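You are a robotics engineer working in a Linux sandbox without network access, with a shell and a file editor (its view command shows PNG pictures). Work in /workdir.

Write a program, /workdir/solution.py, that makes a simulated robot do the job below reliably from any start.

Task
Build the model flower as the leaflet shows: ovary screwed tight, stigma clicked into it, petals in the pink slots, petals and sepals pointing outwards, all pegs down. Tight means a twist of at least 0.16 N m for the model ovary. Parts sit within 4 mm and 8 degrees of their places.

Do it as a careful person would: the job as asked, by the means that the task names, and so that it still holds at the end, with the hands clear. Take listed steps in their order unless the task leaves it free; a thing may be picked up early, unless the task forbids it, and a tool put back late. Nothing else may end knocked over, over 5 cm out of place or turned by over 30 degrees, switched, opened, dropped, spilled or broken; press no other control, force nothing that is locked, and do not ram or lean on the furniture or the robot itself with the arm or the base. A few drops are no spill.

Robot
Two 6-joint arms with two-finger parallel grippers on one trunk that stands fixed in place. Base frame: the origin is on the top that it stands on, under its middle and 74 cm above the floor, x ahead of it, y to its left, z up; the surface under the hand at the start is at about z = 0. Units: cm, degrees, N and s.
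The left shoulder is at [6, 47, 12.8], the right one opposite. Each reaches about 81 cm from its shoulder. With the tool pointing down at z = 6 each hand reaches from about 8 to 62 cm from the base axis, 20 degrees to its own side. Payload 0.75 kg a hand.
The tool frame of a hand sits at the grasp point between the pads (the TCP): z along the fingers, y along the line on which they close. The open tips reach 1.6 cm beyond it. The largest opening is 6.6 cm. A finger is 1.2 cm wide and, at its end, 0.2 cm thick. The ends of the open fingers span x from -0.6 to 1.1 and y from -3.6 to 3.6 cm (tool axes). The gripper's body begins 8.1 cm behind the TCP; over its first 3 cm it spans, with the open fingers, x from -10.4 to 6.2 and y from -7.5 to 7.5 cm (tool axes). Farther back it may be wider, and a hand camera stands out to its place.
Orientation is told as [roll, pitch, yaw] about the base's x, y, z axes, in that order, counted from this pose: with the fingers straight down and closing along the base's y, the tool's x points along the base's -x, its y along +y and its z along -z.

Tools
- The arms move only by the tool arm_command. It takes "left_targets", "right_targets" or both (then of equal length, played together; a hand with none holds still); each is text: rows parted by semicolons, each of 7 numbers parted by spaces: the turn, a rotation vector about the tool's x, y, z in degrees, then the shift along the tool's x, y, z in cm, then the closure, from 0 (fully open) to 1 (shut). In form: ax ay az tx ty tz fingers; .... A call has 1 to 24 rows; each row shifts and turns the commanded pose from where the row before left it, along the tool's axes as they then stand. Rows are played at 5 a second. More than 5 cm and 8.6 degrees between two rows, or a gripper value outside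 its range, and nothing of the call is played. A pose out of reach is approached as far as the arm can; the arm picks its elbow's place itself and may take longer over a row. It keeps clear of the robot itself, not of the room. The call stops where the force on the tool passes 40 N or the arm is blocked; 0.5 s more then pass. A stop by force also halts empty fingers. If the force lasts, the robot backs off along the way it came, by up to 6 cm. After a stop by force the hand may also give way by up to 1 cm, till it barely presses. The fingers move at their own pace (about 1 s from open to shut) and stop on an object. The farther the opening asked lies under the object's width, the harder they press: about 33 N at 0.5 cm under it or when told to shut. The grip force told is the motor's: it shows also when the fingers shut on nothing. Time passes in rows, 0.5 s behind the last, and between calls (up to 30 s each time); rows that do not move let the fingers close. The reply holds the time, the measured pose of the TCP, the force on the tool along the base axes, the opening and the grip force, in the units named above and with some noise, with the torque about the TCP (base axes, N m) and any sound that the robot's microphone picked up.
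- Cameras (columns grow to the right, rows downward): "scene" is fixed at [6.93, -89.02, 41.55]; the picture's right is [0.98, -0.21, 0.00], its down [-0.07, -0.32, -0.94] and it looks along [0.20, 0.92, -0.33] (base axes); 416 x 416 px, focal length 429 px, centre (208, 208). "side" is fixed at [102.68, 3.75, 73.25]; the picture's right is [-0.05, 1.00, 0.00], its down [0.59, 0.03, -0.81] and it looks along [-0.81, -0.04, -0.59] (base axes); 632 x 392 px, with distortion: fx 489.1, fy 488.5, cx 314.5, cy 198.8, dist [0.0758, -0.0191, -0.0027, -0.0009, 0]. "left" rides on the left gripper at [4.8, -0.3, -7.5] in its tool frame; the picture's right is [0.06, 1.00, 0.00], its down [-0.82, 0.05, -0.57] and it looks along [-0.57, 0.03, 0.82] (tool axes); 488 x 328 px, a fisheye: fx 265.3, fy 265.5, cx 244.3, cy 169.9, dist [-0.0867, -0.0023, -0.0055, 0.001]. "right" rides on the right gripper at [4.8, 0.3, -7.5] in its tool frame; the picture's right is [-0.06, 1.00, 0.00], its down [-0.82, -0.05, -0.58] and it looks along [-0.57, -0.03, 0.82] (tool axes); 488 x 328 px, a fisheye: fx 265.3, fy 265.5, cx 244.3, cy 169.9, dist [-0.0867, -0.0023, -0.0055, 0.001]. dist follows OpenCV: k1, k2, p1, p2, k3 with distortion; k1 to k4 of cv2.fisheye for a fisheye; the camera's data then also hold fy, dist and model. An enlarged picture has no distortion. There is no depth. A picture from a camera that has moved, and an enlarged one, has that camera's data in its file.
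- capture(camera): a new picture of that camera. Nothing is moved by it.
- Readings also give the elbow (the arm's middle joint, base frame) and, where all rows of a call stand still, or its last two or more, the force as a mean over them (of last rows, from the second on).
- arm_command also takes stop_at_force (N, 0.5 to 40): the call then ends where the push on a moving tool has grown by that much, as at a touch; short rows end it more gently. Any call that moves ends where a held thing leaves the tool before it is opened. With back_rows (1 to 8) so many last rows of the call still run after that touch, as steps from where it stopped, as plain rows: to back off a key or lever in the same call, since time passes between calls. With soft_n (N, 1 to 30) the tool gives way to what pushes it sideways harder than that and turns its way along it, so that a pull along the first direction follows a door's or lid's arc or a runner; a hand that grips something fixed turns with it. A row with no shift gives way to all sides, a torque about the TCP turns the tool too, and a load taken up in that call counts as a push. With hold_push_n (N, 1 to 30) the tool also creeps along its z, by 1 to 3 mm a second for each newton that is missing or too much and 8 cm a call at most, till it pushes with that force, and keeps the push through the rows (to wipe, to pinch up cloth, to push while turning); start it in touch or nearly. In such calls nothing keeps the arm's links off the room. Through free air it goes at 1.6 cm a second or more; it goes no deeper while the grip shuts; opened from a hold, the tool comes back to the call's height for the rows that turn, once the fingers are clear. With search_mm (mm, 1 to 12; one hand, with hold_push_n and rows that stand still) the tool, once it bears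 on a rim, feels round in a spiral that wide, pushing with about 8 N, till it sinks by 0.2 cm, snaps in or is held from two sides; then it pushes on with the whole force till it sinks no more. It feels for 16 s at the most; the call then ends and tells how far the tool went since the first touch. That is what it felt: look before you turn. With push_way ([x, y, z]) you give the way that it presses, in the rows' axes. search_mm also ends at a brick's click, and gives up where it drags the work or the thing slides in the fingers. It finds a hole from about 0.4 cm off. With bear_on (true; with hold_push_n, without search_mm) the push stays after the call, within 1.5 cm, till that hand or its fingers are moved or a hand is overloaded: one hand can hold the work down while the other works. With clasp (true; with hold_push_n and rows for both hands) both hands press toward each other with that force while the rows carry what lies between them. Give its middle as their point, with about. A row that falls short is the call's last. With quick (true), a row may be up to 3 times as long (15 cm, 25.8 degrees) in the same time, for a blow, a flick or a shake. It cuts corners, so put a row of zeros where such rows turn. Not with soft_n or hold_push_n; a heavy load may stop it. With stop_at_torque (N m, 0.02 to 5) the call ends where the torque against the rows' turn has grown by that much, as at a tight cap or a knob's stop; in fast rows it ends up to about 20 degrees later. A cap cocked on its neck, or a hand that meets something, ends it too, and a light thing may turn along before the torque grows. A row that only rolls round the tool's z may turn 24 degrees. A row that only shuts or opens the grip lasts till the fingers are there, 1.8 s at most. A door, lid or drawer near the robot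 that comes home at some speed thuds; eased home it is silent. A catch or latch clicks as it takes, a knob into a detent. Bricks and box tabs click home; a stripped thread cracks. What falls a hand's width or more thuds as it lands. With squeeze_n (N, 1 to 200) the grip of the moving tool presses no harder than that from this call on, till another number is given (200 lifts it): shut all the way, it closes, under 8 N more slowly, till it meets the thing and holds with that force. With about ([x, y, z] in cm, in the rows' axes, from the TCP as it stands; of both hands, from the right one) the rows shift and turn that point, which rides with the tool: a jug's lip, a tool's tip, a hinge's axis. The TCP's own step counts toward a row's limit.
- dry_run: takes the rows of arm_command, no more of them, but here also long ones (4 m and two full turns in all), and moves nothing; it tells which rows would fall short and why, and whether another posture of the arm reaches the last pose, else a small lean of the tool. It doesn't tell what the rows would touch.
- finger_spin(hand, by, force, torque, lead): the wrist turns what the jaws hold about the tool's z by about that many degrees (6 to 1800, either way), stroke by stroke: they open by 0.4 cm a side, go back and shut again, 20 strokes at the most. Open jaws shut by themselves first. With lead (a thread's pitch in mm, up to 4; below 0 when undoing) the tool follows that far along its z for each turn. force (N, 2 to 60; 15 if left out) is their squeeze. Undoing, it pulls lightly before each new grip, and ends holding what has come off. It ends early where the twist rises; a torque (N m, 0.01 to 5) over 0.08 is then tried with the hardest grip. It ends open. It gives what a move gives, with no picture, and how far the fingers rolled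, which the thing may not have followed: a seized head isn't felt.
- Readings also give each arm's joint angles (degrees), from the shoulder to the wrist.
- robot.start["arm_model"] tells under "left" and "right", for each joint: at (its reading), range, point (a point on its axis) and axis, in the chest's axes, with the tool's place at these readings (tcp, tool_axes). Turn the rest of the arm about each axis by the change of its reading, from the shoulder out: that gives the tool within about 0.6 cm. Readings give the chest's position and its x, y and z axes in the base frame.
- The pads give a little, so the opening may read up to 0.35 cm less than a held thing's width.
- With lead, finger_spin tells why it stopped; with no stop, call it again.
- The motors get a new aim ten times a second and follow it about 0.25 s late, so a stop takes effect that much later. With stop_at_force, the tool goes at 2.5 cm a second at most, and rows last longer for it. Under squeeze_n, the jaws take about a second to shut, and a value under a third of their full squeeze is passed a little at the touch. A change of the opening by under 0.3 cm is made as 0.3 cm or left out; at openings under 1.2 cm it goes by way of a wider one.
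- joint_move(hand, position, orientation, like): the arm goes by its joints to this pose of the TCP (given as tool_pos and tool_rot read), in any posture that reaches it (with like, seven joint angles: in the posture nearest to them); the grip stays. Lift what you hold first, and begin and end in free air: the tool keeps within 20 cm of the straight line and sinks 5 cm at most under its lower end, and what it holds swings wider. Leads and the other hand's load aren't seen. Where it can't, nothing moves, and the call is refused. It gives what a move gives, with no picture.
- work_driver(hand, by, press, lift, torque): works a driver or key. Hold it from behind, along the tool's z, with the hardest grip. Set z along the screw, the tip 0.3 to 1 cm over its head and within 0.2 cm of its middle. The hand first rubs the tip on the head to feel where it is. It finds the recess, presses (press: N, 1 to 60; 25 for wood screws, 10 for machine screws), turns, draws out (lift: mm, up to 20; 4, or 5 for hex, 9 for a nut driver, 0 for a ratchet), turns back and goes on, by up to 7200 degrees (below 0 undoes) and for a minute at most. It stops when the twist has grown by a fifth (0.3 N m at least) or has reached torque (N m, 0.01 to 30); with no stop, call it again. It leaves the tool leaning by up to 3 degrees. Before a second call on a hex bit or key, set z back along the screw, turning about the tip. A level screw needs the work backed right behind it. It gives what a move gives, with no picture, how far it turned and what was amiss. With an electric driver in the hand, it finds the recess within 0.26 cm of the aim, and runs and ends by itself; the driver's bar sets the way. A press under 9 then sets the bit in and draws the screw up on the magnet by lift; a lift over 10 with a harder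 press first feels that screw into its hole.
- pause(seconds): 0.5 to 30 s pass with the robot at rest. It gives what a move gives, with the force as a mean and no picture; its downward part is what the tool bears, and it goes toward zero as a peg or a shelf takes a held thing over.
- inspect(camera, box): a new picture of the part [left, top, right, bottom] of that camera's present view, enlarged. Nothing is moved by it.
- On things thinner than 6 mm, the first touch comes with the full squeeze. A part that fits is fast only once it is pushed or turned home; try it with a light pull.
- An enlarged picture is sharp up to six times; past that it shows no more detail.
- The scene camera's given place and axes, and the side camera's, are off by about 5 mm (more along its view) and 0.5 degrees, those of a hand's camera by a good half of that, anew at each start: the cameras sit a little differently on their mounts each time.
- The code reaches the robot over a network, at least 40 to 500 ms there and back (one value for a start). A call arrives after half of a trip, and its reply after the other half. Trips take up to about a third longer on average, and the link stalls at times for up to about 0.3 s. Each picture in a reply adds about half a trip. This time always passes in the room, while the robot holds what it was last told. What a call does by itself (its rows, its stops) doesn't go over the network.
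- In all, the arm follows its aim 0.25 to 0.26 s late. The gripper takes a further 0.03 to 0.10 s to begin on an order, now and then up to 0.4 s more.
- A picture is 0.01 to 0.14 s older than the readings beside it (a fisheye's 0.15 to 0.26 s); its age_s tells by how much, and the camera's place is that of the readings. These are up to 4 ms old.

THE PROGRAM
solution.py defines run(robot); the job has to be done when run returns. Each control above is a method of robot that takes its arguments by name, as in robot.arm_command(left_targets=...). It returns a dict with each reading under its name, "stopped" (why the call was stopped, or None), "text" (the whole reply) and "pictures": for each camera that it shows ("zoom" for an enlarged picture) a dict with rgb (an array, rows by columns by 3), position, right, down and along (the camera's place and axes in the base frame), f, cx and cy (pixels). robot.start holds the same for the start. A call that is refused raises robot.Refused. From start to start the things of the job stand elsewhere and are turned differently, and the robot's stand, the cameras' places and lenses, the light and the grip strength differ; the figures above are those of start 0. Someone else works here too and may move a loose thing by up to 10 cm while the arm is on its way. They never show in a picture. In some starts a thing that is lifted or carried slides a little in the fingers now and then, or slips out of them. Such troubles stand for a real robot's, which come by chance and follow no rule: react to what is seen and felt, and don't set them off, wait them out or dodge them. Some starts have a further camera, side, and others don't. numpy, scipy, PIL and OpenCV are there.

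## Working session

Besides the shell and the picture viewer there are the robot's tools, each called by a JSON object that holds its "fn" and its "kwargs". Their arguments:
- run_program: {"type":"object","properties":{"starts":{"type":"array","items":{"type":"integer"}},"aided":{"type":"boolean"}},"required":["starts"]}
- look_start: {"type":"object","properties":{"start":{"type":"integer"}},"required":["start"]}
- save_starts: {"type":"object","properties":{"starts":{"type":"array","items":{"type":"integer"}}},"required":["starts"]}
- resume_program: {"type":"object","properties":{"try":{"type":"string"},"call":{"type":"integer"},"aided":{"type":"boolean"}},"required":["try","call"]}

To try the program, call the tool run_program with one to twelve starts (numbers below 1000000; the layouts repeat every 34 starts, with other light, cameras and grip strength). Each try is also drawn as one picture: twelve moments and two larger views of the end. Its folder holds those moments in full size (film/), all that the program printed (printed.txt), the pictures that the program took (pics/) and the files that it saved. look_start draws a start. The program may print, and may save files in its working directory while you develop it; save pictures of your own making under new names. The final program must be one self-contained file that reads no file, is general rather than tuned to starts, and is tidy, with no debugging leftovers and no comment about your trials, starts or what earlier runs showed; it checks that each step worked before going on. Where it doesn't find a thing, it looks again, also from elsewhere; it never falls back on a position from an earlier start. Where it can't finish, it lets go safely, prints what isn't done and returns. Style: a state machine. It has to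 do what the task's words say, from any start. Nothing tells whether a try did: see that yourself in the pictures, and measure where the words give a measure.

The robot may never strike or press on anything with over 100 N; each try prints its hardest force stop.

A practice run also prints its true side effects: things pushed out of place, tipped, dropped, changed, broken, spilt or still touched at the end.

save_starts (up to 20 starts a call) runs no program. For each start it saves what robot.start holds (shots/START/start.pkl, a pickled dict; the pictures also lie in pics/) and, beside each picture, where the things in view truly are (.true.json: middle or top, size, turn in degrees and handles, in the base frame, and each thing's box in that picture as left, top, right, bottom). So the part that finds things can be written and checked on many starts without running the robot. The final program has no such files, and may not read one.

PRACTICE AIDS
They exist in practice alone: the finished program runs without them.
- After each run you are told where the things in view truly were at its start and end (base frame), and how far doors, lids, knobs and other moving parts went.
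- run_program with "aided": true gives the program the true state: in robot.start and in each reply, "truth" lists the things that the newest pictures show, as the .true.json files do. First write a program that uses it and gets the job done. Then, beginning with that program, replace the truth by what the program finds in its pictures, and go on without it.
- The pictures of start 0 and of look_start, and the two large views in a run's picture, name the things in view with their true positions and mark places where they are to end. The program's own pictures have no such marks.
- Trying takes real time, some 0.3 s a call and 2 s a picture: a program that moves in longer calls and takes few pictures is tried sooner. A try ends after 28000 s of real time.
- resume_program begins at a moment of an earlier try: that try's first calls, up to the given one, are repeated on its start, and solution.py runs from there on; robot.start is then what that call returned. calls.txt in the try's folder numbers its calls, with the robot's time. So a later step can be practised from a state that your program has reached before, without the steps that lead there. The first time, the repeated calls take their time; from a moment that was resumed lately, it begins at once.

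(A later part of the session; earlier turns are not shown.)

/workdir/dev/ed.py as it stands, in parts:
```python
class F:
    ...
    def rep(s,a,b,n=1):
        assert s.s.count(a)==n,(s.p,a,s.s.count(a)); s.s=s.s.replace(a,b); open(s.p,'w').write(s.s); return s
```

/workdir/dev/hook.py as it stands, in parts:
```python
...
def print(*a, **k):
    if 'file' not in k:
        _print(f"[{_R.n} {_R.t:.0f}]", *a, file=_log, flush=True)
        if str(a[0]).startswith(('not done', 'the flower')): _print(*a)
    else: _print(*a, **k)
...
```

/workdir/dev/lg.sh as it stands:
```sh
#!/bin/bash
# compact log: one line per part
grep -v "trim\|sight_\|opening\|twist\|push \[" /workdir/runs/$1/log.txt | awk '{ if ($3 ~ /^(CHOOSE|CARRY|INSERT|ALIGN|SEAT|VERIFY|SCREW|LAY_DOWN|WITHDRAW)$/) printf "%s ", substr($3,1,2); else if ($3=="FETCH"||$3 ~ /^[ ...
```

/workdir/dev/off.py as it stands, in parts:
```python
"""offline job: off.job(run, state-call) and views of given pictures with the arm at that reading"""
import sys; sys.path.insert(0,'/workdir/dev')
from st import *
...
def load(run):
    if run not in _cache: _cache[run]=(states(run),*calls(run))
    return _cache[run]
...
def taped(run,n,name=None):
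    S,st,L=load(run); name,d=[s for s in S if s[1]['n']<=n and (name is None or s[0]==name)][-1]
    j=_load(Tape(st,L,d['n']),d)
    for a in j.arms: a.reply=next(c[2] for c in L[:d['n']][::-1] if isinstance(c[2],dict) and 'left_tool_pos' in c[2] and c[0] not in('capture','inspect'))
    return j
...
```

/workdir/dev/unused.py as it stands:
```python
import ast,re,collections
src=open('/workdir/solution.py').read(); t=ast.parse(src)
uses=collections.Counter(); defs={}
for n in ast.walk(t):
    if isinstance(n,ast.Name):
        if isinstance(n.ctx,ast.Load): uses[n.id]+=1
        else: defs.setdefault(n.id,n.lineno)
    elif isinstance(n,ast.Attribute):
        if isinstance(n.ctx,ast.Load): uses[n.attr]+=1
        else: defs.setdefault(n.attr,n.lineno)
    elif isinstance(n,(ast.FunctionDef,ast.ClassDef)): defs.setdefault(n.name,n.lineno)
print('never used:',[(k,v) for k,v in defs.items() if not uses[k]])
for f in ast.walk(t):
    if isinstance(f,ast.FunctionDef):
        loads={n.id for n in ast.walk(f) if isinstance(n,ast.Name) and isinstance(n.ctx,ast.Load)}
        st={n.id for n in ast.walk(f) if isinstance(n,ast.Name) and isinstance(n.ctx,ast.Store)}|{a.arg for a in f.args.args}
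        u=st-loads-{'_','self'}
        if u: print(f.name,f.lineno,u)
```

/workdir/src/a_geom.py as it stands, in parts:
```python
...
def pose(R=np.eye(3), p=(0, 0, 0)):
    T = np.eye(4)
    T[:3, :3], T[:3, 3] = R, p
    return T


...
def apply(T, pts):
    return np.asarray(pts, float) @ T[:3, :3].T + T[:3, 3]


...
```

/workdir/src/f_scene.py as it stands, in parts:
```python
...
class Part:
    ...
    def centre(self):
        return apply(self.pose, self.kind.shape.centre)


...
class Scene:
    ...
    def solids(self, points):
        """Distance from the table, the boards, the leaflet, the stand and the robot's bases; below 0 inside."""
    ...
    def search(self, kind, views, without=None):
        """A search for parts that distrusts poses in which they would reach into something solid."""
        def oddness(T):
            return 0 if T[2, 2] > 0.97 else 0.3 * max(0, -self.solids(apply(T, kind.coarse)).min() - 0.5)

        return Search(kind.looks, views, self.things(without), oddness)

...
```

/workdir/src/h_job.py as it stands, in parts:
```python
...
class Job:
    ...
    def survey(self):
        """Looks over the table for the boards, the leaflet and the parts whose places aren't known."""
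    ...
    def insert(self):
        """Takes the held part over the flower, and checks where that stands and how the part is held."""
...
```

{"fn": "run_program", "kwargs": {"starts": [343,351,353,354,361,362,371,373]}}

```text
start 343: the program ran to its end; ended at 844 s after 587 calls; force stops 0; side effects: none; picture: runs/047_start343/film.png
truly, at the start (base frame, cm): flower model stand middle [30.3, 5.7, 6.3], turned -121.0 degrees; model petal middle [24.1, 43.0, 2.8], turned -100.0 degrees; model sepal middle [28.6, -14.0, 2.0], turned -138.0 degrees; model stamen middle [36.5, -16.5, 4.8], turned -90.0 degrees; model petal middle [22.7, 34.5, 2.8], turned -100.0 degrees; model sepal middle [21.1, -21.5, 2.0], turned -90.0 degrees; model stamen middle [36.5, -21.5, 4.8], turned -90.0 degrees; model petal middle [21.2, 26.0, 2.8], turned -100.0 degrees; model sepal middle [4.8, -23.5, 0.9], turned 65.0 degrees; model stamen middle [36.5, -26.5, 4.8], turned -90.0 degrees; model petal middle [39.4, 43.2, 1.4], turned 169.0 degrees; model sepal middle [11.6, -30.7, 0.9], turned 0.0 degrees; model stamen middle [36.5, -31.5, 4.8], turned -90.0 degrees; model petal middle [33.5, 32.7, 2.8], turned -100.0 degrees; model sepal middle [36.1, -41.6, 1.5], turned 6.0 degrees; model stamen middle [36.5, -36.5, 4.8], turned -90.0 degrees
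truly, at the end (base frame, cm): flower model stand middle [30.3, 5.7, 6.3], turned -121.0 degrees; model petal middle [37.1, 11.5, 12.2], turned -49.0 degrees; model sepal middle [32.2, 13.7, 11.4], turned -13.0 degrees; model stamen middle [27.8, 3.5, 14.2], turned -140.0 degrees; model petal middle [37.9, 1.0, 12.2], turned -121.0 degrees; model sepal middle [33.5, -2.0, 11.4], turned -158.0 degrees; model stamen middle [31.6, 2.6, 14.2], turned -173.0 degrees; model petal middle [26.9, 13.9, 12.2], turned 23.0 degrees; model sepal middle [38.6, 6.3, 11.4], turned -85.0 degrees; model stamen middle [27.5, 7.4, 14.2], turned 73.0 degrees; model petal middle [21.4, 5.0, 12.2], turned 94.0 degrees; model sepal middle [24.0, 0.3, 11.4], turned 131.0 degrees; model stamen middle [31.1, 8.9, 14.2], turned -16.0 degrees; model petal middle [28.2, -3.0, 12.2], turned 167.0 degrees; model sepal middle [23.2, 10.0, 11.4], turned 59.0 degrees; model stamen middle [33.6, 5.9, 14.2], turned 156.0 degrees
the flower is built
t 844.1 calls 587 pics 137

start 351: the program ran to its end; ended at 1010 s after 668 calls; force stops 0; side effects: none; picture: runs/047_start351/film.png
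truly, at the start (base frame, cm): flower model stand middle [29.1, 2.2, 6.3], turned 9.0 degrees; model petal middle [24.5, 42.5, 2.8], turned -99.0 degrees; model sepal middle [21.1, -16.5, 2.0], turned -90.0 degrees; model stamen middle [36.5, -16.5, 4.8], turned -90.0 degrees; model petal middle [23.1, 34.1, 2.8], turned -99.0 degrees; model sepal middle [21.1, -21.5, 2.0], turned -90.0 degrees; model stamen middle [36.5, -21.5, 4.8], turned -90.0 degrees; model petal middle [21.7, 25.6, 2.8], turned -99.0 degrees; model sepal middle [8.2, -26.1, 0.9], turned -154.0 degrees; model stamen middle [36.5, -26.5, 4.8], turned -90.0 degrees; model petal middle [35.3, 40.8, 2.8], turned -99.0 degrees; model sepal middle [21.1, -31.5, 2.0], turned -90.0 degrees; model stamen middle [36.5, -31.5, 4.8], turned -90.0 degrees; model petal middle [33.9, 32.3, 2.8], turned -99.0 degrees; model sepal middle [21.1, -36.5, 2.0], turned -90.0 degrees; model stamen middle [36.5, -36.5, 4.8], turned -90.0 degrees
truly, at the end (base frame, cm): flower model stand middle [29.1, 2.2, 6.3], turned 9.0 degrees; model petal middle [27.6, 11.0, 12.2], turned 9.0 degrees; model sepal middle [32.8, 9.6, 11.4], turned -27.0 degrees; model stamen middle [26.7, 4.5, 14.2], turned 88.0 degrees; model petal middle [25.1, -5.8, 12.2], turned 153.0 degrees; model sepal middle [37.3, 0.9, 11.4], turned -99.0 degrees; model stamen middle [30.5, 5.1, 14.2], turned -24.0 degrees; model petal middle [37.0, 6.3, 12.2], turned -63.0 degrees; model sepal middle [23.2, 8.0, 11.4], turned 45.0 degrees; model stamen middle [32.3, 1.7, 14.2], turned -129.0 degrees; model petal middle [20.2, 3.5, 12.2], turned 81.0 degrees; model sepal middle [21.7, -1.6, 11.4], turned 117.0 degrees; model stamen middle [26.1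, 0.7, 14.2], turned 27.0 degrees; model petal middle [35.4, -4.1, 12.2], turned -135.0 degrees; model sepal middle [30.5, -6.0, 11.4], turned -171.0 degrees; model stamen middle [29.6, -1.1, 14.2], turned -154.0 degrees
the flower is built
t 1009.9 calls 668 pics 165

start 353: the program ran to its end; ended at 977 s after 615 calls; force stops 0; side effects: none; picture: runs/047_start353/film.png
truly, at the start (base frame, cm): flower model stand middle [28.1, 1.9, 6.3], turned -150.0 degrees; model petal middle [22.2, 45.8, 1.4], turned -150.0 degrees; model sepal middle [21.1, -16.5, 2.0], turned -90.0 degrees; model stamen middle [36.5, -16.5, 4.8], turned -90.0 degrees; model petal middle [24.2, 32.7, 2.8], turned -90.0 degrees; model sepal middle [21.1, -21.5, 2.0], turned -90.0 degrees; model stamen middle [36.5, -21.5, 4.8], turned -90.0 degrees; model petal middle [24.2, 24.1, 2.8], turned -90.0 degrees; model sepal middle [4.4, -21.6, 0.9], turned 0.0 degrees; model stamen middle [36.5, -26.5, 4.8], turned -90.0 degrees; model petal middle [35.2, 41.3, 2.8], turned -90.0 degrees; model sepal middle [21.1, -31.5, 2.0], turned -90.0 degrees; model stamen middle [36.5, -31.5, 4.8], turned -90.0 degrees; model petal middle [35.2, 32.7, 2.8], turned -90.0 degrees; model sepal middle [21.1, -36.5, 2.0], turned -90.0 degrees; model stamen middle [36.5, -36.5, 4.8], turned -90.0 degrees
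truly, at the end (base frame, cm): flower model stand middle [28.1, 1.9, 6.3], turned -150.0 degrees; model petal middle [22.1, -4.7, 12.2], turned 138.0 degrees; model sepal middle [33.7, 8.1, 11.4], turned -42.0 degrees; model stamen middle [30.3, 4.4, 14.2], turned -12.0 degrees; model petal middle [29.0, 10.8, 12.2], turned -6.0 degrees; model sepal middle [20.0, 0.3, 11.4], turned 102.0 degrees; model stamen middle [21.7, -6.2, 0.6], turned -172.0 degrees; model petal middle [32.5, -5.8, 12.2], turned -150.0 degrees; model sepal middle [24.0, 9.1, 11.4], turned 30.0 degrees; model stamen middle [27.7, -1.3, 14.2], turned -20.0 degrees; model petal middle [36.8, 3.7, 12.2], turned -78.0 degrees; model sepal middle [35.7, -1.4, 11.4], turned -114.0 degrees; model stamen middle [31.1, 0.6, 14.2], turned -144.0 degrees; model petal middle [19.9, 5.6, 12.2], turned 66.0 degrees; model sepal middle [27.2, -6.3, 11.4], turned 174.0 degrees; model stamen middle [24.9, 1.3, 14.2], turned 42.0 degrees
not done: 1 stamen not fitted
t 976.9 calls 615 pics 162

start 354: the program ran to its end; ended at 964 s after 570 calls; force stops 0; side effects: none; picture: runs/047_start354/film.png
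truly, at the start (base frame, cm): flower model stand middle [34.6, 0.1, 6.3], turned -104.0 degrees; model petal middle [28.1, 45.6, 2.8], turned -90.0 degrees; model sepal middle [26.1, -16.5, 2.0], turned -90.0 degrees; model stamen middle [41.5, -16.5, 4.8], turned -90.0 degrees; model petal middle [28.1, 37.0, 2.8], turned -90.0 degrees; model sepal middle [26.1, -21.5, 2.0], turned -90.0 degrees; model stamen middle [41.5, -21.5, 4.8], turned -90.0 degrees; model petal middle [27.4, 25.0, 1.4], turned 59.0 degrees; model sepal middle [15.2, -23.8, 0.9], turned -1.0 degrees; model stamen middle [41.5, -26.5, 4.8], turned -90.0 degrees; model petal middle [39.1, 45.6, 2.8], turned -90.0 degrees; model sepal middle [12.1, -32.9, 0.9], turned 105.0 degrees; model stamen middle [41.5, -31.5, 4.8], turned -90.0 degrees; model petal middle [43.5, 37.2, 1.4], turned 79.0 degrees; model sepal middle [31.0, -38.6, 2.0], turned -24.0 degrees; model stamen middle [41.5, -36.5, 4.8], turned -90.0 degrees
truly, at the end (base frame, cm): flower model stand middle [34.6, 0.1, 6.3], turned -104.0 degrees; model petal middle [26.3, -3.2, 12.2], turned 112.0 degrees; model sepal middle [39.9, -6.3, 11.4], turned -140.0 degrees; model stamen middle [36.7, -2.5, 14.2], turned -4.0 degrees; model petal middle [28.9, 7.0, 12.2], turned 40.0 degrees; model sepal middle [26.6, 2.1, 11.4], turned 76.0 degrees; model stamen middle [32.8, -2.7, 14.2], turned 14.0 degrees; model petal middle [35.2, -8.8, 12.2], turned -176.0 degrees; model sepal middle [34.1, 8.3, 11.4], turned 4.0 degrees; model stamen middle [37.7, 1.3, 14.2], turned -157.0 degrees; model petal middle [43.3, -2.1, 12.2], turned -104.0 degrees; model sepal middle [42.3, 3.2, 11.4], turned -68.0 degrees; model stamen middle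 [31.4, 0.9, 14.2], turned 46.0 degrees; model petal middle [39.4, 7.6, 12.2], turned -32.0 degrees; model sepal middle [30.2, -6.9, 11.4], turned 148.0 degrees; model stamen middle [34.4, 3.4, 14.2], turned -150.0 degrees
the flower is built
t 964.4 calls 570 pics 143

start 361: the program ran to its end; ended at 847 s after 605 calls; force stops 0; side effects: none; picture: runs/047_start361/film.png
truly, at the start (base frame, cm): flower model stand middle [23.5, -0.5, 6.3], turned 100.0 degrees; model petal middle [24.8, 40.5, 1.4], turned -179.0 degrees; model sepal middle [34.5, -19.5, 2.0], turned -159.0 degrees; model stamen middle [41.5, -21.5, 4.8], turned -90.0 degrees; model petal middle [24.7, 29.4, 2.8], turned -93.0 degrees; model sepal middle [25.6, -18.7, 1.9], turned 158.0 degrees; model stamen middle [41.5, -26.5, 4.8], turned -90.0 degrees; model petal middle [24.2, 20.8, 2.8], turned -93.0 degrees; model sepal middle [26.1, -31.5, 2.0], turned -90.0 degrees; model stamen middle [41.5, -31.5, 4.8], turned -90.0 degrees; model petal middle [36.2, 37.4, 2.8], turned -93.0 degrees; model sepal middle [15.2, -32.0, 0.9], turned -70.0 degrees; model stamen middle [41.5, -36.5, 4.8], turned -90.0 degrees; model petal middle [35.7, 28.8, 2.8], turned -93.0 degrees; model sepal middle [22.8, -44.0, 2.0], turned 34.0 degrees; model stamen middle [41.5, -41.5, 4.8], turned -90.0 degrees
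truly, at the end (base frame, cm): flower model stand middle [23.5, -0.5, 6.3], turned 100.0 degrees; model petal middle [22.2, -9.3, 12.2], turned 172.0 degrees; model sepal middle [31.7, 0.9, 11.4], turned -80.0 degrees; model stamen middle [25.0, -3.4, 14.2], turned 16.0 degrees; model petal middle [31.5, -4.5, 12.2], turned -116.0 degrees; model sepal middle [17.7, -6.4, 11.4], turned 136.0 degrees; model stamen middle [26.8, 0.1, 14.2], turned -5.0 degrees; model petal middle [19.4, 7.4, 12.2], turned 28.0 degrees; model sepal middle [24.7, 7.7, 11.4], turned -8.0 degrees; model stamen middle [21.2, -2.9, 14.2], turned 44.0 degrees; model petal middle [14.7, -2.0, 12.2], turned 100.0 degrees; model sepal middle [16.1, 3.2, 11.4], turned 64.0 degrees; model stamen middle [24.0, 2.8, 14.2], turned 80.0 degrees; model petal middle [29.8, 5.9, 12.2], turned -44.0 degrees; model sepal middle [27.4, -7.8, 11.4], turned -152.0 degrees; model stamen middle [20.6, 1.0, 14.2], turned 136.0 degrees
the flower is built
t 846.9 calls 605 pics 140

start 362: the program ran to its end; ended at 1334 s after 701 calls; force stops 0; side effects: none; picture: runs/047_start362/film.png
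truly, at the start (base frame, cm): flower model stand middle [28.3, 4.2, 6.3], turned 11.0 degrees; model petal middle [24.2, 37.7, 2.8], turned -91.0 degrees; model sepal middle [23.0, -16.1, 2.0], turned -92.0 degrees; model stamen middle [38.4, -16.5, 4.8], turned -92.0 degrees; model petal middle [24.1, 29.1, 2.8], turned -91.0 degrees; model sepal middle [22.9, -21.1, 2.0], turned -92.0 degrees; model stamen middle [38.3, -21.5, 4.8], turned -92.0 degrees; model petal middle [24.0, 20.5, 2.8], turned -91.0 degrees; model sepal middle [9.3, -30.3, 0.9], turned 101.0 degrees; model stamen middle [38.2, -26.5, 4.8], turned -92.0 degrees; model petal middle [36.2, 41.2, 1.4], turned -141.0 degrees; model sepal middle [12.7, -22.2, 0.9], turned -104.0 degrees; model stamen middle [38.0, -31.5, 4.8], turned -92.0 degrees; model petal middle [35.1, 29.0, 2.8], turned -91.0 degrees; model sepal middle [21.3, -38.9, 1.9], turned 40.0 degrees; model stamen middle [37.9, -36.5, 4.8], turned -92.0 degrees
truly, at the end (base frame, cm): flower model stand middle [28.3, 4.3, 6.3], turned 9.0 degrees; model petal middle [19.5, 5.6, 12.2], turned 81.0 degrees; model sepal middle [32.1, 11.7, 11.4], turned -27.0 degrees; model stamen middle [26.0, 6.6, 14.2], turned 117.0 degrees; model petal middle [34.7, -2.0, 12.2], turned -135.0 degrees; model sepal middle [29.7, -3.9, 11.4], turned -171.0 degrees; model stamen middle [25.4, 2.7, 14.2], turned 116.0 degrees; model petal middle [26.9, 13.1, 12.2], turned 9.0 degrees; model sepal middle [36.5, 3.0, 11.4], turned -99.0 degrees; model stamen middle [29.8, 7.2, 14.2], turned 73.0 degrees; model petal middle [24.3, -3.7, 12.2], turned 153.0 degrees; model sepal middle [22.4, 10.1, 11.4], turned 45.0 degrees; model stamen middle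 [31.6, 3.8, 14.2], turned -43.0 degrees; model petal middle [36.3, 8.4, 12.2], turned -63.0 degrees; model sepal middle [20.9, 0.5, 11.4], turned 117.0 degrees; model stamen middle [28.8, 1.0, 14.2], turned 68.0 degrees
the flower is built
t 1333.6 calls 701 pics 176

start 371: the program ran to its end; ended at 1092 s after 650 calls; force stops 0; side effects: none; picture: runs/047_start371/film.png
truly, at the start (base frame, cm): flower model stand middle [32.3, -1.9, 6.3], turned -6.0 degrees; model petal middle [26.6, 34.0, 2.8], turned -85.0 degrees; model sepal middle [26.6, -20.7, 2.0], turned -91.0 degrees; model stamen middle [42.1, -20.9, 4.8], turned -91.0 degrees; model petal middle [27.4, 25.5, 2.8], turned -85.0 degrees; model sepal middle [26.6, -25.7, 2.0], turned -91.0 degrees; model stamen middle [42.0, -25.9, 4.8], turned -91.0 degrees; model petal middle [28.1, 16.9, 2.8], turned -85.0 degrees; model sepal middle [9.2, -26.5, 0.9], turned 88.0 degrees; model stamen middle [41.9, -30.9, 4.8], turned -91.0 degrees; model petal middle [37.6, 35.0, 2.8], turned -85.0 degrees; model sepal middle [12.8, -33.6, 0.9], turned 77.0 degrees; model stamen middle [41.8, -35.9, 4.8], turned -91.0 degrees; model petal middle [38.3, 26.4, 2.8], turned -85.0 degrees; model sepal middle [26.4, -40.7, 2.0], turned -91.0 degrees; model stamen middle [41.8, -40.9, 4.8], turned -91.0 degrees
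truly, at the end (base frame, cm): flower model stand middle [32.2, -1.9, 6.3], turned -6.0 degrees; model petal middle [24.1, 1.8, 12.2], turned 66.0 degrees; model sepal middle [24.1, -3.6, 11.4], turned 102.0 degrees; model stamen middle [35.2, -3.3, 14.2], turned -87.0 degrees; model petal middle [33.3, 6.9, 12.2], turned -6.0 degrees; model sepal middle [28.1, 5.3, 11.4], turned 30.0 degrees; model stamen middle [31.8, -5.2, 14.2], turned 6.0 degrees; model petal middle [36.7, -9.7, 12.2], turned -150.0 degrees; model sepal middle [37.8, 4.2, 11.4], turned -42.0 degrees; model stamen middle [34.5, 0.5, 14.2], turned -76.0 degrees; model petal middle [26.2, -8.5, 12.2], turned 138.0 degrees; model sepal middle [31.3, -10.2, 11.4], turned 174.0 degrees; model stamen middle [29.0, -2.6, 14.2], turned -96.0 degrees; model petal middle [41.0, -0.2, 12.2], turned -78.0 degrees; model sepal middle [39.8, -5.4, 11.4], turned -114.0 degrees; model stamen middle [30.6, 0.9, 14.2], turned 147.0 degrees
the flower is built
t 1091.7 calls 650 pics 158

start 373: the program ran to its end; ended at 1321 s after 702 calls; force stops 0; side effects: none; picture: runs/047_start373/film.png
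truly, at the start (base frame, cm): flower model stand middle [33.8, 6.9, 6.3], turned -47.0 degrees; model petal middle [23.9, 48.2, 0.5], turned 81.0 degrees; model sepal middle [26.3, -13.6, 2.0], turned -88.0 degrees; model stamen middle [41.7, -13.2, 4.8], turned -88.0 degrees; model petal middle [27.4, 33.5, 2.8], turned -90.0 degrees; model sepal middle [26.4, -18.6, 2.0], turned -88.0 degrees; model stamen middle [41.8, -18.2, 4.8], turned -88.0 degrees; model petal middle [27.4, 24.9, 2.8], turned -90.0 degrees; model sepal middle [26.6, -23.6, 2.0], turned -88.0 degrees; model stamen middle [42.0, -23.2, 4.8], turned -88.0 degrees; model petal middle [38.4, 42.1, 2.8], turned -90.0 degrees; model sepal middle [15.8, -23.8, 0.9], turned -170.0 degrees; model stamen middle [42.1, -28.2, 4.8], turned -88.0 degrees; model petal middle [38.4, 33.5, 2.8], turned -90.0 degrees; model sepal middle [27.3, -35.6, 2.0], turned -5.0 degrees; model stamen middle [42.3, -33.2, 4.8], turned -88.0 degrees
truly, at the end (base frame, cm): flower model stand middle [33.8, 6.9, 6.3], turned -48.0 degrees; model petal middle [30.1, 15.0, 12.2], turned 24.0 degrees; model sepal middle [42.0, 7.8, 11.4], turned -84.0 degrees; model stamen middle [30.9, 8.5, 14.2], turned 145.0 degrees; model petal middle [40.4, 12.9, 12.2], turned -48.0 degrees; model sepal middle [26.6, 11.0, 11.4], turned 60.0 degrees; model stamen middle [35.1, 3.9, 14.2], turned -62.0 degrees; model petal middle [24.9, 5.8, 12.2], turned 96.0 degrees; model sepal middle [37.2, -0.7, 11.4], turned -156.0 degrees; model stamen middle [37.0, 7.2, 14.2], turned -140.0 degrees; model petal middle [32.0, -1.9, 12.2], turned 168.0 degrees; model sepal middle [35.4, 15.0, 11.4], turned -12.0 degrees; model stamen middle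 [31.3, 4.7, 14.2], turned 104.0 degrees; model petal middle [41.5, 2.4, 12.2], turned -120.0 degrees; model sepal middle [27.6, 1.3, 11.4], turned 132.0 degrees; model stamen middle [34.5, 10.1, 14.2], turned -55.0 degrees
the flower is built
t 1320.8 calls 702 pics 174
```

```bash
cd /workdir; grep -l FAULT runs/047_start*/log.txt; for r in $(ls runs | grep ^047); do echo == $r; dev/lg.sh $r 400 | sed -n '/DROPPED\|NO DROP/,$p' | grep -E 'DROP|RELAY|LOST|GIVE|STOPPED|stigma|not done|^.{0,12}FETCH stamen.* [01]\.[0-9]\]' | grep -v -E 'INSPECT|FINISH \{  the' | sed 's/  */ /g' | cut -c1-125; done
```

```text
== 047_start343
[353 524] DROPPED stigma [34.7 -5.8 4.6] r 12.33 
[368 546] FETCH stigma [35. -5.9 3.3] [-0. 0. 1.] right 0/40 1.59 CA IN AL SE { stigma seated 0.24} VE CH 
[446 649] DROPPED stamen [17.8 -2.2 1.8] r 16.09 
== 047_start351
[386 585] DROPPED stigma [ 31.1 -11.2 1.6] r 13.45 
[401 610] FETCH stigma [ 30.9 -14.5 1. ] [-0.1 -0.1 1. ] right 0/30 0.82 CH 
[403 617] FETCH stigma [ 31.1 -12.4 1.7] [ 0.9 -0. 0.5] right 0/30 2.54 CA IN AL SE { stigma seated 0.3} VE CH 
[485 732] DROPPED stamen [14.8 -5.3 1.8] r 16.33 
[606 903] FETCH stamen [13.1 -1.6 0.6] [1. 0. 0.] left 0/105 24.39 RELAY CA LA CH 
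[626 944] FETCH stamen [ 7.5 19.7 0.8] [ 1. 0. -0.] left 0/50 5.07 CA IN AL SE { stamen seated 1.61} WI IN AL SE { stamen sea
== 047_start353
[360 568] DROPPED stigma [ 30.5 -12. 1.6] r 14.33 
[375 591] FETCH stigma [ 30.3 -12. 3.1] [-0. 0. 1.] right 0/20 0.34 CA IN AL SE { stigma seated 0.25} VE CH 
[454 701] DROPPED stamen [ 18.1 -11. 1.8] r 16.34 
[539 824] FETCH stamen [16.8 -7.1 0.6] [ 1. -0. 0.] right 0/105 25.22 RELAY CH 
[541 832] FETCH stamen [16.7 -7.2 0.7] [1. 0. 0.1] right 0/90 24.41 RELAY CH 
[549 847] FETCH stamen [16.7 -7.2 0.7] [ 1. -0. 0.] right 0/105 27.63 RELAY 
[614 971] FINISH { not done: 1 stamen not fitted} { fitted Counter({'sepal': 5, 'petal': 5, 'stamen': 4, 'ovary': 1, 'stigma'
== 047_start354
[353 600] DROPPED stigma [ 37.1 -13.7 3.6] r 14.09 
[368 630] FETCH stigma [ 37.5 -20.6 0.9] [-0.1 -0.1 1. ] right 0/30 0.63 CH 
[370 636] FETCH stigma [ 36.3 -18.7 2.8] [ 1. 0. -0.1] right 0/105 8.97 RELAY CA LA CH 
[386 665] FETCH stigma [ 8.5 -13.8 1. ] [ 1. -0. -0.] right 0/50 2.22 CA IN AL SE { stigma seated 0.33} VE CH 
[458 774] DROPPED stamen [ 30.7 -13.4 3.8] r 14.24 
== 047_start361
[375 524] DROPPED stigma [ 30. -13.4 2.7] r 14.33 
[390 545] FETCH stamen [ 41.7 -21.7 4.8] [0. 0. 1.] right 0/40 11.29 RELAY CA LA CH 
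[404 572] FETCH stigma [ 32.6 -14.3 0.8] [1. 0. 0.] right 0/75 7.62 RELAY CA LA CH 
[417 595] FETCH stigma [ 8.5 -22.2 1. ] [ 1. 0. -0.] right 0/50 2.34 CA IN AL SE { stigma seated 0.24} VE CH 
[461 648] FETCH stamen [ 14.6 -18.1 0.9] [ 1. -0. -0.] right 0/50 3.36 CA IN AL SE { stamen seated -0.01} VE CH 
[493 691] DROPPED stamen [ 16.3 -15. 1.8] r 16.3 
== 047_start362
[392 744] DROPPED stigma [31.2 -7.4 1.6] r 12.09 
[407 775] FETCH stamen [ 38.7 -16.3 4.8] [0. 0. 1.] right 0/40 11.44 RELAY CA LA CH 
[421 808] FETCH stamen [ 38.4 -16.4 4.8] [0. 0. 1.] right 0/40 11.42 RELAY CA LA CH 
[435 836] FETCH stigma [ 39.2 -11.4 1.1] [ 1. -0. 0.] right 0/105 9.23 RELAY CA LA CH 
[452 869] FETCH stigma [ 8.5 -13.9 1. ] [ 1. -0. -0.] right 0/50 2.41 CA IN AL SE { stigma seated 0.22} VE CH 
[529 1003] DROPPED stamen [15.2 -4.7 1.8] r 16.07 
[566 1076] FETCH stamen [ 12.6 -20.1 0.7] [ 1. -0. -0.] right 0/50 4.25 CA IN AL SE { stamen seated -0.08} VE CH 
[646 1220] FETCH stamen [12.1 -2.5 1.1] [ 1. 0. -0.1] right 0/105 12.77 RELAY CH 
[655 1241] FETCH stamen [12. -2.4 0.6] [1. 0. 0.] right 0/105 19.07 RELAY CA LA CH 
[668 1267] FETCH stamen [ 12.6 -20.1 0.8] [ 1. 0. -0.] right 0/50 4.09 CA IN AL SE { stamen seated 0.08} VE CH 
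== 047_start371
[425 718] DROPPED stigma [ 34.8 -14. 1.6] r 12.09 
[440 746] FETCH stigma [ 36. -15.9 0.9] [1. 0. 0.] right 0/50 16.12 CH 
[442 756] FETCH stamen [ 41.8 -21.3 4.8] [0. 0. 1.] right 0/40 11.07 RELAY CA LA CH 
[455 782] FETCH stigma [ 36. -15.9 0.8] [1. 0. 0.] right 0/50 16.1 CA IN AL SE { stigma seated 0.5} VE CH 
[521 891] DROPPED stamen [ 18.7 -11.4 1.8] r 16.07 
== 047_start373
[395 744] DROPPED stigma [36.5 -7.9 2.7] r 14.33 
[410 773] FETCH stigma [ 38.7 -10.4 0.9] [0.1 0. 1. ] right 0/30 2.37 
[421 796] FETCH stigma [ 38.3 -10.6 1. ] [-0. 0. 1.] right 0/30 3.58 
[434 822] FETCH stigma [ 38.8 -10.5 0.9] [ 0.1 -0. 1. ] right 0/40 3.78 
[447 849] FETCH stigma [ 38.7 -10.7 1. ] [ 0.1 -0.1 1. ] right 0/30 3.12 CH 
[449 855] FETCH stigma [ 39.1 -11.1 1.6] [ 0.1 -0. 1. ] right 0/30 0.81 
[462 878] FETCH stamen [ 42.5 -13.6 4.8] [0. 0. 1.] right 0/40 11.14 RELAY CA LA CH 
[475 911] FETCH stigma [38.2 -8.3 1.6] [0.9 0. 0.5] right 0/60 10.89 RELAY CA LA CH 
[492 946] FETCH stigma [ 16.5 -18.1 0.9] [ 1. 0. -0.] right 0/50 2.26 CA IN AL SE { stigma seated 0.25} VE CH 
[570 1081] DROPPED stamen [23.4 -5.2 1.8] r 16.3 
[619 1169] FETCH stamen [ 8.7 -15.9 0.7] [ 1. -0. -0.] right 0/50 4.17 CA IN AL SE { stamen seated 0.01} VE CH 
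```

```bash
cd /workdir && cat > dev/t94.py <<'EOF'
"""replays surveys and close looks after a drop"""
import sys; sys.path.insert(0,'/workdir/dev')
from off import *
for run,lo,hi in (('047_start373',395,476),('047_start351',386,404),('047_start354',353,371),('047_start343',353,369),('047_start361',375,391)):
    S=load(run)[0]
    for n,d in S:
        if n=='survey' and lo<=d['n']<=hi:
            j=taped(run,d['n'],'survey')
            try: j.survey()
            except EOFError: pass
            print(run,d['n'],[(p.centre.round(1),p.pose[2,:3].round(1)) for p in j.scene.loose if p.kind.name=='stigma'],flush=True)
EOF
python3 dev/t94.py; python3 - <<'EOF'
import sys; sys.path.insert(0,'/workdir/dev')
from ed import F
f=F('src/f_scene.py')
f.rep('''        """A search for parts that distrusts poses in which they would reach into something solid."""
        def oddness(T):
            return 0 if T[2, 2] > 0.97 else 0.3 * max(0, -self.solids(apply(T, kind.coarse)).min() - 0.5)
''','''        """A search for parts that distrusts poses in which they would reach into something solid, holes aside."""
        def oddness(T):
            points = apply(T, kind.coarse)
            return 0.3 * max(0, -(points[:, 2] if T[2, 2] > 0.97 else self.solids(points)).min() - 0.5)
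''')
EOF
echo NEW; python3 dev/t94.py; sed -n '/^class Search/,/^def find_leaflet/p' src/d_vision.py
```

```text
047_start373 399 [(array([ 38.7, -10.4,   0.9]), array([0.1, 0. , 1. ]))]
047_start373 412 []
047_start373 423 [(array([ 38.8, -10.5,   0.9]), array([ 0.1, -0. ,  1. ]))]
047_start373 436 [(array([ 38.7, -10.7,   1. ]), array([ 0.1, -0.1,  1. ]))]
047_start373 451 [(array([38.2, -8.3,  1.6]), array([0.9, 0. , 0.5]))]
047_start351 390 [(array([ 30.9, -14.5,   1. ]), array([-0.1, -0.1,  1. ]))]
047_start354 357 [(array([ 37.5, -20.6,   0.9]), array([-0.1, -0.1,  1. ]))]
047_start343 357 [(array([35. , -5.9,  3.3]), array([-0.,  0.,  1.]))]
047_start361 379 [(array([ 32.6, -14.3,   0.8]), array([1., 0., 0.]))]
NEW
047_start373 399 []
047_start373 412 []
047_start373 423 [(array([38.2, -8.4,  1.6]), array([0.9, 0. , 0.5]))]
047_start373 436 [(array([ 38.7, -10.7,   1. ]), array([ 0.1, -0.1,  1. ]))]
047_start373 451 [(array([38.2, -8.3,  1.6]), array([0.9, 0. , 0.5]))]
047_start351 390 [(array([ 31.4, -12.1,   2.5]), array([1. , 0. , 0.1]))]
047_start354 357 [(array([ 36.2, -18.5,   2.6]), array([1., 0., 0.]))]
047_start343 357 [(array([35. , -5.9,  3.3]), array([-0.,  0.,  1.]))]
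047_start361 379 [(array([ 32.6, -14.3,   0.8]), array([1., 0., 0.]))]
class Search:
    """Finds things of one kind that the views show and that are not among the known posed shapes.

    oddness: gives for a pose how much less its fit is to be trusted.
    """

    def __init__(self, looks, views, known, oddness=lambda T: 0):
        self.looks, self.views, self.known, self.oddness = looks, views, list(known), oddness
        self.evidence = [{tint: view.evidence(tint) for tint in looks.patches} for view in views]
        backdrops = (BOARD,) if "leaf" in looks.patches else (BOARD, DISC, FOOT)
        self.explain([(shape, T) for shape, T in known if shape not in backdrops])

    def explain(self, things):
        for view, maps in zip(self.views, self.evidence):
            covered = view.silhouette(things, 2)
            for values in maps.values():
                values[covered] = 0

    def finds(self, space, turns, tries=12):
        """Yields a fit for each find; space is a grid of the points where the thing may be."""
        space = space.reshape(len(space), -1, 3)
        spots = [view.project(space) for view in self.views]
        untried = np.ones(space.shape[:2], np.float32)
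        for _ in range(tries):
            votes = 0
            for view, maps, px in zip(self.views, self.evidence, spots):
                blur = min(0.3 * self.looks.size, 0.6) * view.scale(space.mean((0, 1)))
                vote = sample(cv2.GaussianBlur(next(iter(maps.values())), (0, 0), blur), px)
                votes = votes + np.minimum(vote, 1.5 * vote)
            votes *= untried
            if votes.max() < min(1.0, 0.3 * len(self.views)):
                return
            likely = space[votes > 0.35 * votes.max()]
            seed = peak = space[np.unravel_index(votes.argmax(), votes.shape)]
            for _ in range(6):
                seed = likely[np.linalg.norm(likely - seed, axis=1) < 1.5 * self.looks.size].mean(0)
            fit = self.fit_at(seed, turns)
            untried[np.linalg.norm(space - peak, axis=2) < 0.7 * self.looks.size] = 0
            if fit.quality > (0.62 if self.looks.level else 0.55):
                things = [(shape, fit.pose) for shape in self.looks.shapes]
                self.known += things
                self.explain(things)
                yield fit

    def sweep(self, places, turns):
        """The fit at that one of many places where the whole thing would cover most of each of its tints."""
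        scores = np.zeros((len(turns), len(places)))
        for view, maps in zip(self.views, self.evidence):
            for tint, (points, _) in self.looks.patches.items():
                values = cv2.GaussianBlur(np.maximum(maps[tint], 0), (0, 0), 0.3 * view.scale(places.mean(0)))
                for k, R in enumerate(turns):
                    spots = view.project(places[:, None] + (points - self.looks.anchor) @ R.T)
                    scores[k] += np.log(sample(values, spots).mean(1) + 0.1)
        return self.fit_at(places[scores.max(0).argmax()], turns)

    def guesses(self, seed, turns):
        """Poses near the seed that cover most of the thing's tints, the best first."""
        looks = self.looks
        steps = np.arange(-4, 5) * looks.grain
        offsets = grid(steps, steps, [0] if looks.level else steps).reshape(-1, 3)
        places = seed + offsets[np.linalg.norm(offsets, axis=1) < 4.3 * looks.grain]
        scores = np.zeros((len(turns), len(places)))
        for view, maps in zip(self.views, self.evidence):
            centres = view.project(places).astype(np.float32)[:, None]
            toward = unit(view.place[:3, 3] - seed)
            for tint, (points, normals) in looks.patches.items():
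                values = cv2.GaussianBlur(maps[tint], (0, 0), 0.3 * looks.grain * view.scale(seed))
                for k, R in enumerate(turns):
                    areas = normals @ (toward @ R)
                    spots = view.project(seed + (points - looks.anchor)[areas > 0] @ R.T) - view.project(seed)
                    scores[k] += sample(values, centres + spots.astype(np.float32)) @ areas[areas > 0]
        return [pose(turns[k], places[scores[k].argmax()] - turns[k] @ looks.anchor)
                for k in np.argsort(-scores.max(1))]

    def fit_at(self, seed, turns, count=8):
        views = [view for view in self.views if view.inside(view.project(seed), 8)]
        doubt = (2, 2, 1, 4, 4, 10) if self.looks.level else (1, 1, 1, 20, 20, 20)
        fits, starts = [], []
        for guess in self.guesses(seed, turns):
            if all(gap(guess, other)[1] > 22 for other in starts):
                starts.append(guess)
                fits.append(Fit(self.looks.shapes, guess, views, 1.5 * self.looks.grain, doubt, self.known,
                                self.looks.riders, 0.25 if len(views) > 1 else 0))
                if len(fits) == count or self.looks.level and fits[-1].quality > 0.9:
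                    break
        return max(fits, key=lambda fit: fit.merit - self.oddness(fit.pose))


def find_leaflet(views):
```

```bash
cd /workdir && cat dev/build.sh && dev/build.sh && python3 dev/unused.py; awk 'length>120' solution.py | wc -l; wc -l solution.py; grep -n "DEV" solution.py | head; diff /tmp/final_045.py solution.py
```

```text
#!/bin/bash
# build.sh            -> final program;  build.sh dev/x.py -> with hook and snippet
cd /workdir
if [ -n "$1" ]; then cat src/*.py dev/hook.py "$@" > solution.py; else cat src/*.py | grep -v '# DEV$' > solution.py; fi
python3 -c "import ast;ast.parse(open('solution.py').read())" && wc -l solution.py
2197 solution.py
never used: [('__init__', 119), ('_', 639)]
0
2197 solution.py
8a9
> import copy
1057a1059
> AROUND = (*ASIDE, -135, -120, 120, 135)
1061c1063
<          [([0], [*LEANS, *ASIDE, -135, -120, 120, 135, 180], (0, 0, 1.3), 3.6, 0)],
---
>          [([0], [*LEANS, *AROUND, 180], (0, 0, 1.3), 3.6, 0)],
1075c1077
<          [([0], [*LEANS, *ASIDE], (0, 0, 4.35), 1.82, 0), ([0], ASIDE, (0, 0, 2.0), 0.86, 3)],
---
>          [([0], [*LEANS, *AROUND], (0, 0, 4.35), 1.82, 0), ([0], AROUND, (0, 0, 2.0), 0.86, 3)],
1078c1080
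<          [([0], [*LEANS, *ASIDE], (0, 0, 6.65), 1.3, 0), *(([0], ASIDE, (0, 0, z), 0.6, 3) for z in (1.9, 4.0))],
---
>          [([0], [*LEANS, *AROUND], (0, 0, 6.65), 1.3, 0), *(([0], AROUND, (0, 0, z), 0.6, 3) for z in (1.9, 4.0))],
1187c1189
<         """A search for parts that distrusts poses in which they would reach into something solid."""
---
>         """A search for parts that distrusts poses in which they would reach into something solid, holes aside."""
1189c1191,1192
<             return 0 if T[2, 2] > 0.97 else 0.3 * max(0, -self.solids(apply(T, kind.coarse)).min() - 0.5)
---
>             points = apply(T, kind.coarse)
>             return 0.3 * max(0, -(points[:, 2] if T[2, 2] > 0.97 else self.solids(points)).min() - 0.5)
1477c1480,1481
<             best = min(best, *(self.topple(part, options[:8]) for part, options in picks.items()), key=by_cost)
---
>             topples = [self.topple(part, options[:8]) for part, options in picks.items()]
>             best = self.make_way(picks) or min(best, *topples, key=by_cost)
1479a1484,1500
>     def make_way(self, picks):
>         """A plan to lay aside a part of another kind that hems in the parts with these picks, or None."""
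>         scene, bare = self.scene, copy.copy(self.scene)
>         bare.loose = [part for part in scene.loose if part.kind is self.kind]
>         free = min([Move(), *(pick for part in picks for pick in Planner(bare, self.kind).picks(part))], key=by_cost)
>         if free.cost > min([NEVER, *(pick.cost for options in picks.values() for pick in options)]) - 8:
>             return None
>         way = cKDTree(np.vstack([apply(T, FINE_HAND.at(free.grasp.wide)) for T in (free.tool, free.tool @ STANDOFF)]))
>         gaps = {part: way.query(apply(part.pose, part.kind.coarse))[0].min()
>                 for part in scene.loose if part.kind is not self.kind}
>         for part in sorted((part for part in gaps if gaps[part] < 7), key=gaps.get):
>             planner = Planner(scene, part.kind)
>             plan = planner.relay(part, planner.picks(part)[:16], planner.prospects(), way)
>             if plan.cost < NEVER:
>                 return plan
>         return None
> 
1492,1495c1513,1517
<     def relay(self, part, picks, prospects):
<         """The best way to lay a part down so that it is nearer to being fitted."""
<         kind, room = self.kind, Room(self.scene, part)
<         places, options = free_places(room, kind.shape.radius), []
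---
>     def relay(self, part, picks, prospects, shunned=None):
>         """The best way to lay a part down so that it is nearer to being fitted, and clear of some shunned points."""
>         kind, room, options = self.kind, Room(self.scene, part), []
>         places = [place for place in free_places(room, kind.shape.radius)
>                   if shunned is None or shunned.query(place)[0] > kind.shape.radius + 2]
```

```bash
cd /workdir && cp solution.py /tmp/final_048.py && rm -rf /tmp/src_048 && cp -r src /tmp/src_048 && python3 -c "print([(n,n%34) for n in (3829,3864,3901,3936,3971,4006,4041,4076,4112,4147,4179,4193)])"; df -h /workdir | tail -1
```

```text
[(3829, 21), (3864, 22), (3901, 25), (3936, 26), (3971, 27), (4006, 28), (4041, 29), (4076, 30), (4112, 32), (4147, 33), (4179, 31), (4193, 11)]
/dev/vda        252G   21G   61G  26% /
```

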